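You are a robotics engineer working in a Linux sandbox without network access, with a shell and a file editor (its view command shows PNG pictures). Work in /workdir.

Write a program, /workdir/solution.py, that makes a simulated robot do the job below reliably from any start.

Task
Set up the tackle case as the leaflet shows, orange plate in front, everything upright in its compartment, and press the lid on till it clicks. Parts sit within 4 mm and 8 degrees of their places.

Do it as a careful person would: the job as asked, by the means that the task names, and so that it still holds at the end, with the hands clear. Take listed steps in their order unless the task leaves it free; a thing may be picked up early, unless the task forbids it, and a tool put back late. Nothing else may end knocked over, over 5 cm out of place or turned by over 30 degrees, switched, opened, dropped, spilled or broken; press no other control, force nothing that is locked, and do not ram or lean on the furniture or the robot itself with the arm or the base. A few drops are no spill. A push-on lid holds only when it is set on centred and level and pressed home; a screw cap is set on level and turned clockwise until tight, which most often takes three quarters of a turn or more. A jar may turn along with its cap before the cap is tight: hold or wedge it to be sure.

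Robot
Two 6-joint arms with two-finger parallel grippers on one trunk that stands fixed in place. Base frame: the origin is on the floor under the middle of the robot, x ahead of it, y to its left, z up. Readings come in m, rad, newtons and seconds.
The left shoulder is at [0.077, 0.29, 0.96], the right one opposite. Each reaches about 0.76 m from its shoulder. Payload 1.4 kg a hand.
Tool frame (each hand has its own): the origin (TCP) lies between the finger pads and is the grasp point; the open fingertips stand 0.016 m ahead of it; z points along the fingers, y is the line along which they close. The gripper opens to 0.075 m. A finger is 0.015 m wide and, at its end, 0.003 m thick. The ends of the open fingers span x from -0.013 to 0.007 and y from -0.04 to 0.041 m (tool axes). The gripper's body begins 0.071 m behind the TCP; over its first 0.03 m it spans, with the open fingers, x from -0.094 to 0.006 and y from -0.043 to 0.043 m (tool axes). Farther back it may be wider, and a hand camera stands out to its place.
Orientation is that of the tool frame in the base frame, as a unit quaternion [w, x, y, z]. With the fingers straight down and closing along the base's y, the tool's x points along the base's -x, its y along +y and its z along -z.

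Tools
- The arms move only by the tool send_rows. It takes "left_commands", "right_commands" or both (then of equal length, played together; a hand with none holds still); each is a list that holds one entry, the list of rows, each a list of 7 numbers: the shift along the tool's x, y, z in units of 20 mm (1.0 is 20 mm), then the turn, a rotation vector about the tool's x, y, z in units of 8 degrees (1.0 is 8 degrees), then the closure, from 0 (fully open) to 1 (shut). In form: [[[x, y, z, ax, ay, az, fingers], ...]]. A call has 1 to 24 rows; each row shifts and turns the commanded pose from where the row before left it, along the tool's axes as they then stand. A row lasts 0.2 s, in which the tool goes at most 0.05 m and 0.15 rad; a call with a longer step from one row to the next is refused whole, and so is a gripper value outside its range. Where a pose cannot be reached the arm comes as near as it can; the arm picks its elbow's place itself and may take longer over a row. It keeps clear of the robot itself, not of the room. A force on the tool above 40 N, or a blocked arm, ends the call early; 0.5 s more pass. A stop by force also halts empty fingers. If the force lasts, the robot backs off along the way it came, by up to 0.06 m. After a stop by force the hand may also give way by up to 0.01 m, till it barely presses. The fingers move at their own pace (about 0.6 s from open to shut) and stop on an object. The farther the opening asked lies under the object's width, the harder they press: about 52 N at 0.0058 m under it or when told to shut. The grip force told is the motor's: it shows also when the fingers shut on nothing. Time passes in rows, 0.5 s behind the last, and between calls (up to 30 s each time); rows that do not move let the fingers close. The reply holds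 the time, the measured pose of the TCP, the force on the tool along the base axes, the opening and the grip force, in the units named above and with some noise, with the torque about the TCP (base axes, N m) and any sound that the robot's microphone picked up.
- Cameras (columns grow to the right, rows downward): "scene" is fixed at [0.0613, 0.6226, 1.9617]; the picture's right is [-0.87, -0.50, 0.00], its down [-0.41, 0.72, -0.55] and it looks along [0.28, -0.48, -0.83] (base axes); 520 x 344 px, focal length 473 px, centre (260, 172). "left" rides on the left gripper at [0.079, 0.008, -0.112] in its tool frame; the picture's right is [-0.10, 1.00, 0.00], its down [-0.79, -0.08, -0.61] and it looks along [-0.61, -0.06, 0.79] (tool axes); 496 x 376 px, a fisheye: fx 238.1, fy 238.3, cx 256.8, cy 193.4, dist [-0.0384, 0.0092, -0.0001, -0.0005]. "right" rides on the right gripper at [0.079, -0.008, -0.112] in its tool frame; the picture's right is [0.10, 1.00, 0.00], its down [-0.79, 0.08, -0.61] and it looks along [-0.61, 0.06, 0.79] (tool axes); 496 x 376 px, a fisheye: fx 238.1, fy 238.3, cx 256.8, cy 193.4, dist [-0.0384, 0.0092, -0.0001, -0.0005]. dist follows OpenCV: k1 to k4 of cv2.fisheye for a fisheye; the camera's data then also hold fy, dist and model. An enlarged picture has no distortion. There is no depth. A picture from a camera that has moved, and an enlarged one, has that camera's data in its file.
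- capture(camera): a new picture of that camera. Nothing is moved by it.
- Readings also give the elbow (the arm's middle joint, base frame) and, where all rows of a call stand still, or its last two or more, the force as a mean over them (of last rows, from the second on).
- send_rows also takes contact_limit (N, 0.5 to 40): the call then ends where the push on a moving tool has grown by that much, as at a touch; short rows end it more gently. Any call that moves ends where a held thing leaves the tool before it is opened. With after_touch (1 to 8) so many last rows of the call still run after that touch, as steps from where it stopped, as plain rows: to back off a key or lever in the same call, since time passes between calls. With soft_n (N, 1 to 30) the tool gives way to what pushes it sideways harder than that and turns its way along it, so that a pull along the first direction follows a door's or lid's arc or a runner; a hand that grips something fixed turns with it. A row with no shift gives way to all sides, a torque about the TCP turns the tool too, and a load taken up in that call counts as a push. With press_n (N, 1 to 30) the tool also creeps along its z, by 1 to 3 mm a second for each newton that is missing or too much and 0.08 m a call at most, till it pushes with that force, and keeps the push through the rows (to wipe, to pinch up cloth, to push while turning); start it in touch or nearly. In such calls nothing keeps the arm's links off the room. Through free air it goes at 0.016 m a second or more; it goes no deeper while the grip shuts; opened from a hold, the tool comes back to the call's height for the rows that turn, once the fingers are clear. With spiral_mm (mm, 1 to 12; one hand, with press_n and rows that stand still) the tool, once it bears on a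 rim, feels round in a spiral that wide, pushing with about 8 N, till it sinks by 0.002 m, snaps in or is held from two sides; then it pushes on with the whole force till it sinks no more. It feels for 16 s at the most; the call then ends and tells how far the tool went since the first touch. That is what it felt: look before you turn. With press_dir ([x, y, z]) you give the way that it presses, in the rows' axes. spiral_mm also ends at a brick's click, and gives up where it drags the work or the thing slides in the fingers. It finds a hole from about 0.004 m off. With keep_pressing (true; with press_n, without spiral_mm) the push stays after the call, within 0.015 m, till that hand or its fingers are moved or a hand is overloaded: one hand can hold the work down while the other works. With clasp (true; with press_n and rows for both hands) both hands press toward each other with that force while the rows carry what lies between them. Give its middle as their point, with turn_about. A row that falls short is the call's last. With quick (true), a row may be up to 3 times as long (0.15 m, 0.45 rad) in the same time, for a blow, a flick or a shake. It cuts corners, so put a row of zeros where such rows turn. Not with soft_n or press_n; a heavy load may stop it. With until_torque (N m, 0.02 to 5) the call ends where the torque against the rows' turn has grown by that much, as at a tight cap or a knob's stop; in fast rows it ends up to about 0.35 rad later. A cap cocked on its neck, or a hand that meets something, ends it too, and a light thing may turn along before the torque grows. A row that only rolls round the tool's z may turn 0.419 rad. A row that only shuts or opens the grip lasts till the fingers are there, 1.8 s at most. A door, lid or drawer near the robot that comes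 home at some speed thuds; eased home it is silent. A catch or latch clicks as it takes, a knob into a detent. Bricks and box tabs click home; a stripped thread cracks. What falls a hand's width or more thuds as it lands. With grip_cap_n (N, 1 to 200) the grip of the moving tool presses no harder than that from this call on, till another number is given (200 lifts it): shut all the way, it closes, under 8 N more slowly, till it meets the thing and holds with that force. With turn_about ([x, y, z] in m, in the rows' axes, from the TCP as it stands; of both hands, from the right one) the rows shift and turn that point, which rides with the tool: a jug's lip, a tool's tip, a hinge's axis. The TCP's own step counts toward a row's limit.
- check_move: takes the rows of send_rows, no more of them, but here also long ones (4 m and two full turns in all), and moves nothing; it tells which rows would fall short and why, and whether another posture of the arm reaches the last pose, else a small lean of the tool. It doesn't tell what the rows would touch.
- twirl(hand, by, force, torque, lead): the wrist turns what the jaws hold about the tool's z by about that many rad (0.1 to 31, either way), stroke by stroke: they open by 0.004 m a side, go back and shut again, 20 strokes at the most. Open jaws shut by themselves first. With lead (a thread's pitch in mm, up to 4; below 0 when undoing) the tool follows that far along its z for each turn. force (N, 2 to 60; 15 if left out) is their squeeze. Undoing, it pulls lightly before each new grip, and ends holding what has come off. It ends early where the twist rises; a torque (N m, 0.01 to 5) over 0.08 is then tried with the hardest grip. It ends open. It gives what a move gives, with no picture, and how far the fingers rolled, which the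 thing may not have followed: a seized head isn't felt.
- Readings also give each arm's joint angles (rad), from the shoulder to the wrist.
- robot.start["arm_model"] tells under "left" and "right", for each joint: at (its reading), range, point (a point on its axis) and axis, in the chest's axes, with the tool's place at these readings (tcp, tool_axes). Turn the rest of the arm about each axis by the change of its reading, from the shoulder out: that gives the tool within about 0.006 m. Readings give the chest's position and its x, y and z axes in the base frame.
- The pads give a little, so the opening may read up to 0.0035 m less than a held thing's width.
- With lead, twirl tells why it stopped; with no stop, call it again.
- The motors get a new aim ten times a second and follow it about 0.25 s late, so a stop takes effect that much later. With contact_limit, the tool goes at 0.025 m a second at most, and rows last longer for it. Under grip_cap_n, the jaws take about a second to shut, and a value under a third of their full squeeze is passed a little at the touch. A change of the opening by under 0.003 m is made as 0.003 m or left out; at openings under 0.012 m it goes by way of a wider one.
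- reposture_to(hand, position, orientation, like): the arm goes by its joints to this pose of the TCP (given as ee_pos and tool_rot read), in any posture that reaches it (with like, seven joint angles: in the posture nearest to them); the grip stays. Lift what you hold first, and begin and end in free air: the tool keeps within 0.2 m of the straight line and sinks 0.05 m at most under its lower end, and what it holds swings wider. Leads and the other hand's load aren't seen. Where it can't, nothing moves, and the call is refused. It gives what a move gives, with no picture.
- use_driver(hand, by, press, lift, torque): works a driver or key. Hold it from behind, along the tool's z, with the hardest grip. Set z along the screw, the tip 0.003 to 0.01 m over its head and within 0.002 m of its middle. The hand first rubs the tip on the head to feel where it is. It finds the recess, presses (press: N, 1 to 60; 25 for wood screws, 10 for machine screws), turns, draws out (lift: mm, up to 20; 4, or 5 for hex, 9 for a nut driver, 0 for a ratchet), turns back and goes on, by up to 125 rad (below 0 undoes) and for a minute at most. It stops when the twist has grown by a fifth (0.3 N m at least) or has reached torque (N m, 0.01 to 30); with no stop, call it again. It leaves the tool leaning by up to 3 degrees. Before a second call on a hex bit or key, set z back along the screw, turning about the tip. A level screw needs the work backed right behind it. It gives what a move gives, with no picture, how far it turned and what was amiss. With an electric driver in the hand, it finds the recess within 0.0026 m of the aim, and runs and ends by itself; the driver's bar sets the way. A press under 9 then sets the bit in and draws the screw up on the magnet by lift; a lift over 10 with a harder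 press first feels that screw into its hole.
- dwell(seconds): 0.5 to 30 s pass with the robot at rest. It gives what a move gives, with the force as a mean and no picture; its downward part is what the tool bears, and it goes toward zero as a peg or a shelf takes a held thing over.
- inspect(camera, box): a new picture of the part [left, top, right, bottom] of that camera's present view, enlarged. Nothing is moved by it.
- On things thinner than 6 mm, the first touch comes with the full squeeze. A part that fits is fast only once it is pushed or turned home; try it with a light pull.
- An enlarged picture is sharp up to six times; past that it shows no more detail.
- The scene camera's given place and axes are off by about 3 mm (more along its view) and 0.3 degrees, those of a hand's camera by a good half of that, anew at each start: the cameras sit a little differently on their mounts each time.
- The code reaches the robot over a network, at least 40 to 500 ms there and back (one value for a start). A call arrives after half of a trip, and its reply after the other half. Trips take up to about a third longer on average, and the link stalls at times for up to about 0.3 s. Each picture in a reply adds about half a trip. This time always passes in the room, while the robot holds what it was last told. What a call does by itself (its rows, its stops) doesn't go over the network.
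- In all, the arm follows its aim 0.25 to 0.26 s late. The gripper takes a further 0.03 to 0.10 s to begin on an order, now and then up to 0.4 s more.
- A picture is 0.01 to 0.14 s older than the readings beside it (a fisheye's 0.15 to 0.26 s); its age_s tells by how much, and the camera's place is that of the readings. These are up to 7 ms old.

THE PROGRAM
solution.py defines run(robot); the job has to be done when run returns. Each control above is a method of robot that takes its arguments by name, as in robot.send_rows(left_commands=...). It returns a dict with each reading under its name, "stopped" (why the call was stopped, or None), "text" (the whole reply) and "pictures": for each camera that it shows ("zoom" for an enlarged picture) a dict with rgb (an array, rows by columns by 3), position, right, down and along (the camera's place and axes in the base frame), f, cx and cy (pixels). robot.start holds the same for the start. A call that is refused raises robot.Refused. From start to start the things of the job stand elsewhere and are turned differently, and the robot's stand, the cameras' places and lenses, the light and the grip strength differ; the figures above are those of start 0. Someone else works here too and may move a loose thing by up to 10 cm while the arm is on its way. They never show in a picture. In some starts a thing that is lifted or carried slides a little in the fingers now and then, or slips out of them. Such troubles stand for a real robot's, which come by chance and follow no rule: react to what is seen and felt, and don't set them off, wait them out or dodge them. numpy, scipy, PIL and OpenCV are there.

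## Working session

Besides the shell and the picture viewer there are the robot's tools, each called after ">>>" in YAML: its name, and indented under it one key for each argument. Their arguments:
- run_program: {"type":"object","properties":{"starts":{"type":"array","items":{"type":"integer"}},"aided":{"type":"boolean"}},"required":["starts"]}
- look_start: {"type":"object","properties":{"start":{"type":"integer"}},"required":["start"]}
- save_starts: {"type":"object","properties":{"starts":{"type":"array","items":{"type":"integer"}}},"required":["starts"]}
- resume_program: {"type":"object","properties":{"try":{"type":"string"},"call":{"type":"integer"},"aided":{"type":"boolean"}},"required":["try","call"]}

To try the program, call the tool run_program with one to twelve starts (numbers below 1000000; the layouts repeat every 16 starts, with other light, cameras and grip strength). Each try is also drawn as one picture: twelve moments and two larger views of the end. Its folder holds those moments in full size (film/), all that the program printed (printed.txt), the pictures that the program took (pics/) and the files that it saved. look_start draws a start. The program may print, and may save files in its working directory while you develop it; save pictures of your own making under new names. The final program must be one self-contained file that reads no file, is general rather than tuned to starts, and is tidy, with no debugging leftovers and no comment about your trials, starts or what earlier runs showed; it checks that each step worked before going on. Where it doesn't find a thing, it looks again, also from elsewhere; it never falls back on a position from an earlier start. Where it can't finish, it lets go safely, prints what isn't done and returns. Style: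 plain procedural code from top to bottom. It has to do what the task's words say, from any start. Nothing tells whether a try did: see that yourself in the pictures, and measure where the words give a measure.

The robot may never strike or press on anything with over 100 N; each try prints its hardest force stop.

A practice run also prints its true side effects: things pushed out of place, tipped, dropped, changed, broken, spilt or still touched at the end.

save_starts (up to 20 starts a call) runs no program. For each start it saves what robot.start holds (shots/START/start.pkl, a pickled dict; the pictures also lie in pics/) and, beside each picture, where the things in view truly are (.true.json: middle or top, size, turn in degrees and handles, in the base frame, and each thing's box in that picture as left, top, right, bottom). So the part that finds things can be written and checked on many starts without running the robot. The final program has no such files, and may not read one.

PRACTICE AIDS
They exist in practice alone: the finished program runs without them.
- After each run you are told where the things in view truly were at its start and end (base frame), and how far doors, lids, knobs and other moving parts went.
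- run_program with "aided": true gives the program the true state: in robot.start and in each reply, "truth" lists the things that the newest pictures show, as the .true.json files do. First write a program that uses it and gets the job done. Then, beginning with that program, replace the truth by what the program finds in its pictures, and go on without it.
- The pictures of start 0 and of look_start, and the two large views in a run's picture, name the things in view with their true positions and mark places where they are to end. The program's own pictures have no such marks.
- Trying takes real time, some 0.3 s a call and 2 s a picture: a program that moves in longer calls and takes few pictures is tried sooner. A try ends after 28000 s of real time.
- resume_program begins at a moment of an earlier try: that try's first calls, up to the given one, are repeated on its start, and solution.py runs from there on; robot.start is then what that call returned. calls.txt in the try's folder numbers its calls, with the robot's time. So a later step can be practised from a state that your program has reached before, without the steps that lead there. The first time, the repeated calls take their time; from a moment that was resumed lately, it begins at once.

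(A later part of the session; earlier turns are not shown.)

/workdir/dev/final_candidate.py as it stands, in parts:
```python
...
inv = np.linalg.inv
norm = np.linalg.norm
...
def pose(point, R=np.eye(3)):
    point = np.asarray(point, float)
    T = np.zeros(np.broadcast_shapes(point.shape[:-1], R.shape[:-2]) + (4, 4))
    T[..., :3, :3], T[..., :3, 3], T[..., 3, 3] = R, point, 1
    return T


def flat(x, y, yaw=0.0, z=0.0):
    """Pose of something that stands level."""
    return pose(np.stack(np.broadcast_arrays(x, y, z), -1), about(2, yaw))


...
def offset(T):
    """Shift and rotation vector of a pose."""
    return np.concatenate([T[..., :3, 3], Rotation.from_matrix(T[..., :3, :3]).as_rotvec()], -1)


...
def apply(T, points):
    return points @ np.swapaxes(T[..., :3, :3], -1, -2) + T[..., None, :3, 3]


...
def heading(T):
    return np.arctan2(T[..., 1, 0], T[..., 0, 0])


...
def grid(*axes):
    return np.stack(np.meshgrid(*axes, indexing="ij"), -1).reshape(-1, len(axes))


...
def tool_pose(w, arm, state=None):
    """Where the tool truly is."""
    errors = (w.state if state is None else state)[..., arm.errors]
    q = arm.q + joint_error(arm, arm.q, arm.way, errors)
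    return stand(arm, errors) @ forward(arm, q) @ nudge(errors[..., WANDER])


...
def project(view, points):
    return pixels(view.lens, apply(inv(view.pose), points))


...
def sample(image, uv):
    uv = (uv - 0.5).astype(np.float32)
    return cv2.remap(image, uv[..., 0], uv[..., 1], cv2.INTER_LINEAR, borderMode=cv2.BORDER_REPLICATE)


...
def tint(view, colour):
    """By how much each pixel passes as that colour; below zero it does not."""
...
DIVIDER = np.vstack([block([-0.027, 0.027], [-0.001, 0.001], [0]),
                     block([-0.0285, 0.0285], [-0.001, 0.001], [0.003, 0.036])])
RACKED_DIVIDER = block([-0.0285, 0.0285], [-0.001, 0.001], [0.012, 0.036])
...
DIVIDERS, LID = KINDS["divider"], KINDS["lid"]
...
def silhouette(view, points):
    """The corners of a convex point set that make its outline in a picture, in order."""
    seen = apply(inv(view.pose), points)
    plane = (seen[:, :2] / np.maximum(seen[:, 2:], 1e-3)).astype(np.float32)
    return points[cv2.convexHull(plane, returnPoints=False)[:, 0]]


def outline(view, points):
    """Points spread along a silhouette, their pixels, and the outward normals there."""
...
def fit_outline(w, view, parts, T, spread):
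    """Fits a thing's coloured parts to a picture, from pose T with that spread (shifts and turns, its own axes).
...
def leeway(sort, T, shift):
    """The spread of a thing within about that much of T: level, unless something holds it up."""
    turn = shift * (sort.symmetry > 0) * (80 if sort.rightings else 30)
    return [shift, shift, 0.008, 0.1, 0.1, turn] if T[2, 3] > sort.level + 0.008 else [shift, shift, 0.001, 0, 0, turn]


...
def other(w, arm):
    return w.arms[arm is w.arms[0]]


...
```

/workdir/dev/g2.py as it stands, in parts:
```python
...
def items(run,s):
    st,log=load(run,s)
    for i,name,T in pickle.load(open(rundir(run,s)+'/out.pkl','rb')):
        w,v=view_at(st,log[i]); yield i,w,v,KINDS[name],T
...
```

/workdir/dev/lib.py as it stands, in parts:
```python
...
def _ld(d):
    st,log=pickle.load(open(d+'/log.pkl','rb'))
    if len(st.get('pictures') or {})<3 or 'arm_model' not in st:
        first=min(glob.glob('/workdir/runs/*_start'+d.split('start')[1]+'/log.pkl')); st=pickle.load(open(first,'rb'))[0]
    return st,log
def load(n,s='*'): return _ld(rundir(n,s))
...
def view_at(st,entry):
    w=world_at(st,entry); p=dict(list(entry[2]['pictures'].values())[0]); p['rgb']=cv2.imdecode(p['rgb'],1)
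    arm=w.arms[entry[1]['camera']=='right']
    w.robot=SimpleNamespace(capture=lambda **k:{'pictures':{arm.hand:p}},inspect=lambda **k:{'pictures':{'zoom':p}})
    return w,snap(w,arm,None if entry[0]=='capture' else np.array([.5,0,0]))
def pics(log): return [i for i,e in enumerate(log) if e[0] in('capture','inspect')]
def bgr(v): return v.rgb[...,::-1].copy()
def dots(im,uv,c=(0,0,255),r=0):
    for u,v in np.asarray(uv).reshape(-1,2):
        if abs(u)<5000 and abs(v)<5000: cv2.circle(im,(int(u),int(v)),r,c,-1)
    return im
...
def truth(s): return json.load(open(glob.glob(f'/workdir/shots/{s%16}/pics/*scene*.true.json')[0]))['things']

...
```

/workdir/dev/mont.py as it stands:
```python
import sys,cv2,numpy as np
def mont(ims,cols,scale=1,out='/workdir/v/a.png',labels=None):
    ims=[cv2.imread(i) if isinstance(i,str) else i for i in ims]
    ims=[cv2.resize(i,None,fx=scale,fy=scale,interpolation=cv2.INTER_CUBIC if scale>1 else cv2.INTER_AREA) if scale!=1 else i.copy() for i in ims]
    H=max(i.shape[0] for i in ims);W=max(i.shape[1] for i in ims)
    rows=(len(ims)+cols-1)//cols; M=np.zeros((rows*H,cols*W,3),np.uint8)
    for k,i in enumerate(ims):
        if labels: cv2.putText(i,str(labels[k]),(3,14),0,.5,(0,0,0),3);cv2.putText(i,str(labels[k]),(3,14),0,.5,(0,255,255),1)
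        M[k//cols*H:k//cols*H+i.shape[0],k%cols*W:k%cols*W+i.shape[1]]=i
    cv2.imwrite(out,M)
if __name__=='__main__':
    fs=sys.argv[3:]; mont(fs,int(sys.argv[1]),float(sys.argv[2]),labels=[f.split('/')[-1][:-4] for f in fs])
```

```bash
cd /workdir/dev; cat > q42.py <<'E'
from lib import *
import re
# dataset of rack zooms (last before the grip) + watcher zooms
out=[]
for d in sorted(glob.glob('/workdir/runs/07[013]_start*')):
    L=open(d+'/notes.txt').read().split('\n'); st,log=_ld(d); P=pics(log); cur=None; rows=[]
    for l in L:
        p=l.split()
        if len(p)<2: continue
        if p[1]=='pack':
            cur=dict(m=[],w=[]) if p[2]=='divider' else None
            if cur: rows.append(cur)
        if cur is None: continue
        if p[1]=='measure': cur['m'].append(int(p[0]))
        if p[1]=='watched': cur['w'].append([float(x) for x in re.findall(r'-?\d+\.?\d*',l.split('watched')[1])])
    for r in rows:
        if not r['w'] or len(r['m'])<3: continue
        E=[log[max(p for p in P if p<c)] for c in r['m'][:3]]
        s={k:v for k,v in st.items()}
        out.append((d.split('/')[-1],r['m'][:3],r['w'][0],E))
    pickle.dump(st,open('/tmp/st_%s.pkl'%d.split('/')[-1],'wb'))
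pickle.dump(out,open('/tmp/div.pkl','wb')); print(len(out))
E
python3 q42.py
cat > q43.py <<'E'
from lib import *
D=pickle.load(open('/tmp/div.pkl','rb')); R=[]
RK=[("orange", RACKED_DIVIDER)]
for name,calls,wt,E in D[::2]+[x for x in D if '194' in x[0]]:
    st=pickle.load(open('/tmp/st_%s.pkl'%name,'rb'))
    w0,v0=view_at(st,E[0]); w1,v1=view_at(st,E[1])
    tip=tool_pose(w1,v1.arm)[:2,3]
    th1=min((t for t in w1.things if t.sort is DIVIDERS),key=lambda t:norm(t.pose[:2,3]-tip))
    th0=min((t for t in w0.things if t.sort is DIVIDERS),key=lambda t:norm(t.pose[:2,3]-th1.pose[:2,3]))
    Tf,a,_=fit_outline(w1,v1,DIVIDERS.parts,th1.pose,leeway(DIVIDERS,th1.pose,.004))
    true=Tf@pose([(wt[0] if '194' not in name else np.nan)/1000,0,0]) if '194' not in name else flat(.380,Tf[1,3],heading(Tf),Tf[2,3])
    sgn=np.sign(true[:2,0]@(true[:2,3]-v1.pose[:2,3]))
    e=lambda T:(inv(true)@T)[0,3]*1000*sgn
    A,a0,_=fit_outline(w0,v0,RK,th0.pose,leeway(DIVIDERS,th0.pose,.004)); B,a1,_=fit_outline(w1,v1,RK,A,leeway(DIVIDERS,A,.004))
    R.append([e(th0.pose),e(th1.pose),e(Tf),a,e(A),a0,e(B),a1])
R=np.array(R); print(np.percentile(R,[0,2,10,50,90,98,100],axis=0)); print(R[-1])
E
time python3 q43.py
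```

```text
Traceback (most recent call last):
  File "/workdir/dev/q42.py", line 6, in <module>
    L=open(d+'/notes.txt').read().split('\n'); st,log=_ld(d); P=pics(log); cur=None; rows=[]
                                                      ^^^
NameError: name '_ld' is not defined
Traceback (most recent call last):
  File "/workdir/dev/q43.py", line 2, in <module>
    D=pickle.load(open('/tmp/div.pkl','rb')); R=[]
                  ~~~~^^^^^^^^^^^^^^^^^^^^^
FileNotFoundError: [Errno 2] No such file or directory: '/tmp/div.pkl'

real	0m0.587s
user	0m0.747s
sys	0m0.036s
```

```bash
cd /workdir/dev; sed -i 's/^from lib import \*/from lib import *\nfrom lib import _ld/' q42.py; python3 q42.py && time python3 q43.py
```

```text
163
[[-16.399 -13.803 -13.017   0.68  -12.254   0.521 -13.574   0.635]
 [-13.666 -11.776 -11.598   0.692 -11.587   0.671 -13.49    0.684]
 [-10.365  -9.288  -8.42    0.73   -8.889   0.781  -9.473   0.73 ]
 [ -7.117  -4.581  -4.      0.867  -6.917   0.877  -7.645   0.851]
 [ -3.226  -0.949  -1.2     0.932  -3.85    0.932  -5.439   0.905]
 [ -1.168  -0.402  -0.321   0.951  -1.486   0.959  -2.997   0.918]
 [ -0.971   0.356   0.122   0.96   -1.174   0.973  -2.054   0.932]]
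[-11.595 -11.776 -13.017   0.808 -11.587   0.865 -13.49    0.89 ]
real	0m8.167s
user	0m15.325s
sys	0m0.308s
```

```bash
cd /workdir/dev; cat > q44.py <<'E'
from lib import *
print([t for t in truth(2) if 'divider' in t['name'] or 'rack' in t['name']][:2],[t for t in truth(2) if 'rack' in t['name']])
D=pickle.load(open('/tmp/div.pkl','rb')); ims=[]
print(np.percentile([d[2] for d in D],[2,10,50,90,98],axis=0))
for name,calls,wt,E in [D[3],D[40],D[77],D[100],D[120],D[150]]:
    st=pickle.load(open('/tmp/st_%s.pkl'%name,'rb'))
    w1,v1=view_at(st,E[1]); tip=tool_pose(w1,v1.arm)[:2,3]
    th1=min((t for t in w1.things if t.sort is DIVIDERS),key=lambda t:norm(t.pose[:2,3]-tip))
    Tf,a,_=fit_outline(w1,v1,DIVIDERS.parts,th1.pose,leeway(DIVIDERS,th1.pose,.004))
    true=Tf@pose([wt[0]/1000,0,0]); im=bgr(v1)
    dots(im,outline(v1,apply(Tf,DIVIDER))[1],(0,255,0),1); dots(im,project(v1,apply(true,DIVIDER)),(255,0,0),2); ims.append(im); print(wt)
mont(ims,3,0.8)
E
python3 q44.py
```

```text
[{'name': 'divider', 'centre': [0.382, -0.216, 0.766], 'size': [0.002, 0.057, 0.036], 'yaw': -90.0, 'tilt': 0, 'foot_top_z': [0.748, 0.784], 'box': [309, 151, 326, 162]}, {'name': 'divider', 'centre': [0.381, -0.252, 0.766], 'size': [0.002, 0.057, 0.036], 'yaw': -90.0, 'tilt': 0, 'foot_top_z': [0.748, 0.784], 'box': [313, 145, 330, 156]}] []
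[[-5.576  0.    -2.376  0.    -6.     0.   ]
 [-3.8    0.    -1.8    0.    -3.88   0.   ]
 [ 2.5    0.    -1.     0.    -0.2    0.   ]
 [ 5.5    0.     0.089  0.     4.     0.   ]
 [10.052  0.     0.476  0.     6.5    0.   ]]
[4.9, -0.0, -1.1, -0.0, -2.0, 0.0]
[3.9, -0.0, -0.1, -0.0, -1.3, 0.0]
[-3.1, 0.0, -0.4, 0.0, 0.9, 0.0]
[4.5, -0.0, -1.5, -0.0, -1.3, 0.0]
[1.6, -0.0, 0.6, -0.0, -6.0, -0.0]
[5.1, -0.0, -0.4, -0.0, 0.4, 0.0]
```

View /workdir/v/a.png

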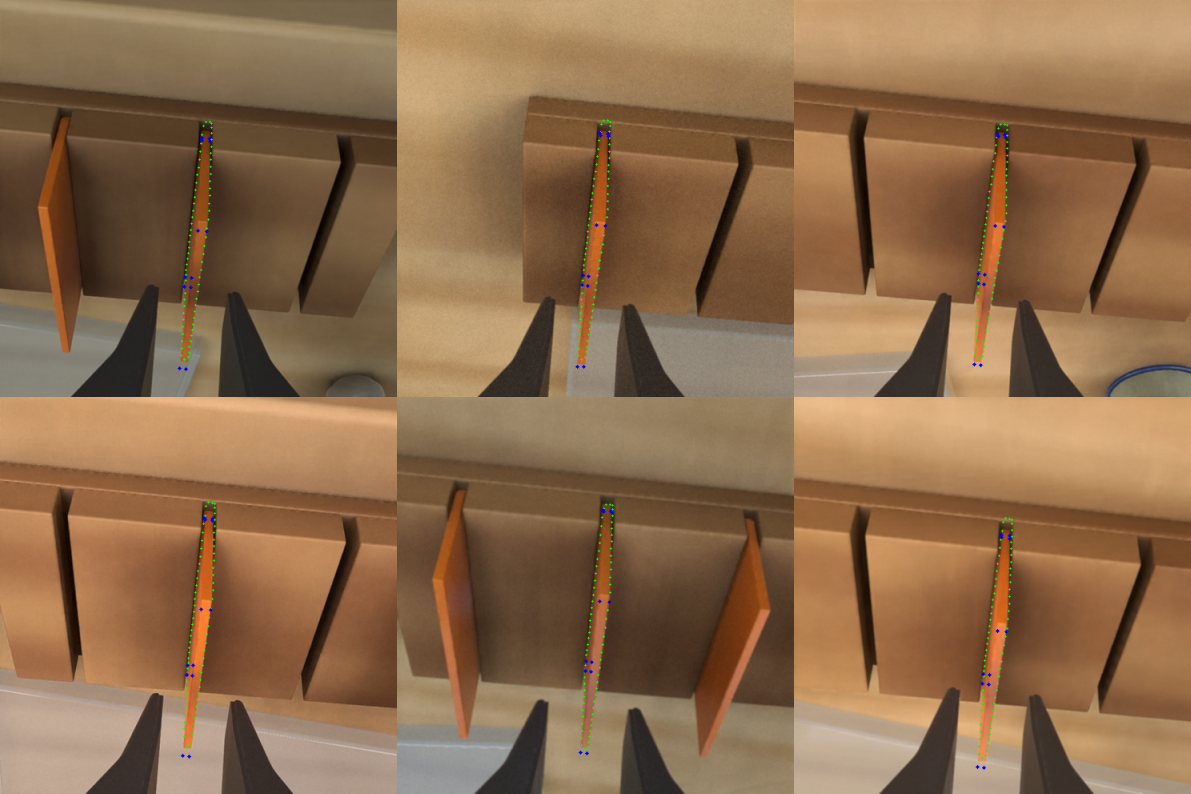

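```bash
cd /workdir/dev; cat > q45.py <<'E'
from lib import *
D=pickle.load(open('/tmp/div.pkl','rb')); R=[]
def lengthwise(view, T):
    ends = grid([-1, 1], [0], np.linspace(0.002, 0.0355, 30))
    poses = T @ flat(np.arange(-40, 41) * 0.0005, 0)
    inside, outside = [project(view, apply(poses, ends * [half, 1, 1])) for half in (0.0275, 0.03)]
    colour = np.tanh(4 * tint(view, "orange")) * (view.blind == 0)
    return poses[(2*sample(colour, inside) - sample(colour, outside)).sum(1).argmax()]
def meas(w,v,T,spread):
    T=lengthwise(v,fit_outline(w,v,DIVIDERS.parts,T,spread)[0]); T0=T
    T,a,_=fit_outline(w,v,DIVIDERS.parts,T,[0.0003,*spread[1:]]); return T0,T,a
for name,calls,wt,E in D:
    st=pickle.load(open('/tmp/st_%s.pkl'%name,'rb'))
    w0,v0=view_at(st,E[0]); w1,v1=view_at(st,E[1]); w2,v2=view_at(st,E[2])
    tip=tool_pose(w1,v1.arm)[:2,3]
    th1=min((t for t in w1.things if t.sort is DIVIDERS),key=lambda t:norm(t.pose[:2,3]-tip))
    th0=min((t for t in w0.things if t.sort is DIVIDERS),key=lambda t:norm(t.pose[:2,3]-th1.pose[:2,3]))
    Tf,a,_=fit_outline(w1,v1,DIVIDERS.parts,th1.pose,leeway(DIVIDERS,th1.pose,.004))
    arm=other(w2,v2.arm); H=tool_pose(w2,arm)@arm.held.pose
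    W0,W,aw=meas(w2,v2,H,[0.005, 0, 0.004, 0, 0.12, 0]); dx=(inv(H)@W)[0,3]
    true=Tf@pose([dx,0,0])
    sgn=np.sign(true[:2,0]@(true[:2,3]-v1.pose[:2,3]))
    e=lambda T:(inv(true)@T)[0,3]*1000*sgn
    A0,A,a0=meas(w0,v0,th0.pose,leeway(DIVIDERS,th0.pose,.004)); B0,B,a1=meas(w1,v1,A,leeway(DIVIDERS,A,.004))
    R.append([dx*1000-wt[0],(inv(W)@W0)[0,3]*1000,aw,e(Tf),a,e(A),a0,e(B0),e(B),a1,(inv(Tf)@B)[1,3]*1000,offset(inv(Tf)@B)[5]*1000])
    if abs(R[-1][0])>1 or abs(e(B))>4 or aw<.8: print(name,calls,np.round(R[-1],2))
R=np.array(R); print(np.percentile(R,[0,2,10,50,90,98,100],axis=0))
E
time python3 q45.py
```

```text
071_start172 [270, 273, 289] [ 0.01  0.02  0.78 -3.79  0.93 -1.27  0.88 -1.95 -1.89  0.93 -0.01 -0.52]
071_start174 [248, 251, 267] [ -0.05   0.01   1.    -6.25   0.91  -3.25   0.85 -11.8  -11.73   0.73   0.01  17.  ]
073_start180 [170, 173, 189] [ 0.23  0.32  1.   -6.33  0.86 -5.37  0.87 -4.37 -4.44  0.92  0.13 -1.44]
073_start183 [337, 340, 356] [-0.36 -0.2   1.   -6.76  0.91 -4.83  0.97 -4.56 -4.57  0.86 -0.17  0.76]
073_start194 [273, 276, 291] [ 14.64  -0.13   1.   -13.04   0.81  -4.36   0.85  -4.96  -5.     0.82   0.31  -6.19]
073_start196 [163, 166, 179] [-0.13 -0.35  1.   -7.27  0.92 -3.69  0.92 -4.2  -4.28  0.96  0.14 -1.38]
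073_start199 [334, 337, 353] [ -0.23  -0.27   0.95  -4.63   0.95  -2.56   0.86 -15.3  -15.19   0.75   0.37  12.74]
[[ -0.359  -0.387   0.776 -13.036   0.6   -10.528   0.622 -15.305 -15.194   0.573  -0.167  -6.514]
 [ -0.225  -0.352   0.911 -10.527   0.682  -8.278   0.703  -4.511  -4.536   0.727  -0.114  -5.149]
 [ -0.157  -0.315   0.947  -6.312   0.747  -3.239   0.8    -3.145  -3.209   0.781  -0.06   -2.452]
 [  0.017  -0.003   1.     -3.885   0.877  -1.635   0.88   -2.086  -2.087   0.878   0.039  -0.457]
 [  0.214   0.318   1.     -0.842   0.932  -0.699   0.959  -0.906  -0.849   0.933   0.128   0.778]
 [  0.231   0.34    1.     -0.12    0.947   0.082   0.973  -0.299  -0.312   0.956   0.274   3.102]
 [ 14.636   0.358   1.      0.128   0.96    0.382   0.987   0.129   0.134   0.96    0.374  17.004]]
real	0m31.253s
user	1m0.823s
sys	0m0.347s
```

```bash
cd /workdir/dev; cat > q46.py <<'E'
from lib import *
D=pickle.load(open('/tmp/div.pkl','rb')); R=[]
def mk(kind):
  def lengthwise(view, T):
    shifts=np.arange(-40, 41) * 0.0005
    poses = T @ flat(shifts, 0)
    colour = np.tanh(4 * tint(view, "orange")) * (view.blind == 0)
    if kind==0:
        ends = grid([-1, 1], [0], np.linspace(0.002, 0.0355, 30))
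        inside, outside = [project(view, apply(poses, ends * [half, 1, 1])) for half in (0.0275, 0.03)]
        return poses[(sample(colour, inside) - sample(colour, outside)).sum(1).argmax()]
    if kind in(1,2,3):
        h={1:[0.001,0.0355],2:[0.001,0.0355],3:[0.002,0.0355]}[kind]
        ends = grid([-1, 1], [-0.0005,0,0.0005], h)
        ins,outs=([0.027],[0.0295]) if kind==1 else ([0.0255,0.0265,0.0275],[0.029,0.03,0.031])
        s=sum(sample(colour,project(view, apply(poses, ends * [half, 1, 1]))).sum(1) for half in ins)-sum(sample(colour,project(view, apply(poses, ends * [half, 1, 1]))).sum(1) for half in outs)
        return poses[s.argmax()]
    if kind in (4,5):
        pts=apply(T,DIVIDER); points,uv,normal=outline(view,pts); ring=silhouette(view,pts)
        # whole silhouette, weighted by how each point moves
        mid=pts.mean(0); rate=((project(view,points+1e-5*T[:3,0])-uv)*normal).sum(1)/1e-5
        U=project(view,points[None]+shifts[:,None,None]*T[:3,0]); k=3 if kind==4 else 5
        d=sum(sample(colour,U-j*normal)-sample(colour,U+j*normal) for j in range(1,k+1))
        return poses[(d@rate**2).argmax()]
  return lengthwise
K=range(6)
for name,calls,wt,E in D:
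    st=pickle.load(open('/tmp/st_%s.pkl'%name,'rb'))
    w0,v0=view_at(st,E[0]); w1,v1=view_at(st,E[1]); w2,v2=view_at(st,E[2])
    tip=tool_pose(w1,v1.arm)[:2,3]
    th1=min((t for t in w1.things if t.sort is DIVIDERS),key=lambda t:norm(t.pose[:2,3]-tip))
    Tf,a,_=fit_outline(w1,v1,DIVIDERS.parts,th1.pose,leeway(DIVIDERS,th1.pose,.004))
    T0,a,_=fit_outline(w0,v0,DIVIDERS.parts,th1.pose,leeway(DIVIDERS,th1.pose,.004))
    arm=other(w2,v2.arm); H=tool_pose(w2,arm)@arm.held.pose
    H1=fit_outline(w2,v2,DIVIDERS.parts,H,[0.005, 0, 0.004, 0, 0.12, 0])[0]
    dx=(wt[0] if '194' not in name else 13.0)/1000
    true=Tf@pose([dx,0,0]); sgn=np.sign(true[:2,0]@(true[:2,3]-v1.pose[:2,3]))
    e=lambda T:(inv(true)@T)[0,3]*1000*sgn
    R.append([[e(mk(k)(v0,T0)) for k in K],[e(mk(k)(v1,Tf)) for k in K],[((inv(H)@mk(k)(v2,H1))[0,3]-dx)*1000 for k in K]])
R=np.array(R)
for j in range(3): print(np.percentile(R[:,j],[0,2,10,50,90,98,100],axis=0).round(1))
E
time python3 q46.py
```

```text
[[-24.6 -25.3 -24.8 -25.8  -3.9  -3.9]
 [-21.3  -3.9  -3.4  -4.3  -2.8  -2.8]
 [-18.7  -2.1  -2.2  -2.4  -2.   -2. ]
 [-11.9  -0.8  -0.8  -1.3  -1.2  -1.2]
 [ -7.1   0.2   0.2  -0.1  -0.3  -0.3]
 [ -1.7   0.9   0.9   0.6   0.4   0.4]
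 [ -1.1   1.9   1.4   0.9   0.8   0.8]]
[[-24.9  -6.4  -5.4  -5.4  -4.   -4. ]
 [-23.1  -4.   -3.8  -4.6  -3.3  -3.2]
 [-17.7  -2.6  -2.4  -2.9  -2.4  -2.4]
 [-13.8  -1.2  -1.2  -1.7  -1.6  -1.5]
 [-11.2  -0.1   0.   -0.5  -0.6  -0.6]
 [ -9.5   0.6   0.6   0.1   0.1   0.1]
 [ -6.6   1.1   0.8   0.6   0.6   0.6]]
[[-0.6 -0.5 -0.5 -0.5 -0.1 -0.1]
 [-0.5 -0.5 -0.1 -0.1 -0.  -0. ]
 [-0.5 -0.  -0.  -0.  -0.  -0. ]
 [ 0.   0.   0.   0.   0.   0. ]
 [ 0.5  0.   0.   0.   0.   0. ]
 [ 0.5  0.1  0.1  0.1  0.1  0.1]
 [ 0.6  0.5  0.4  0.4  0.4  0.4]]
real	0m22.070s
user	0m42.150s
sys	0m0.300s
```

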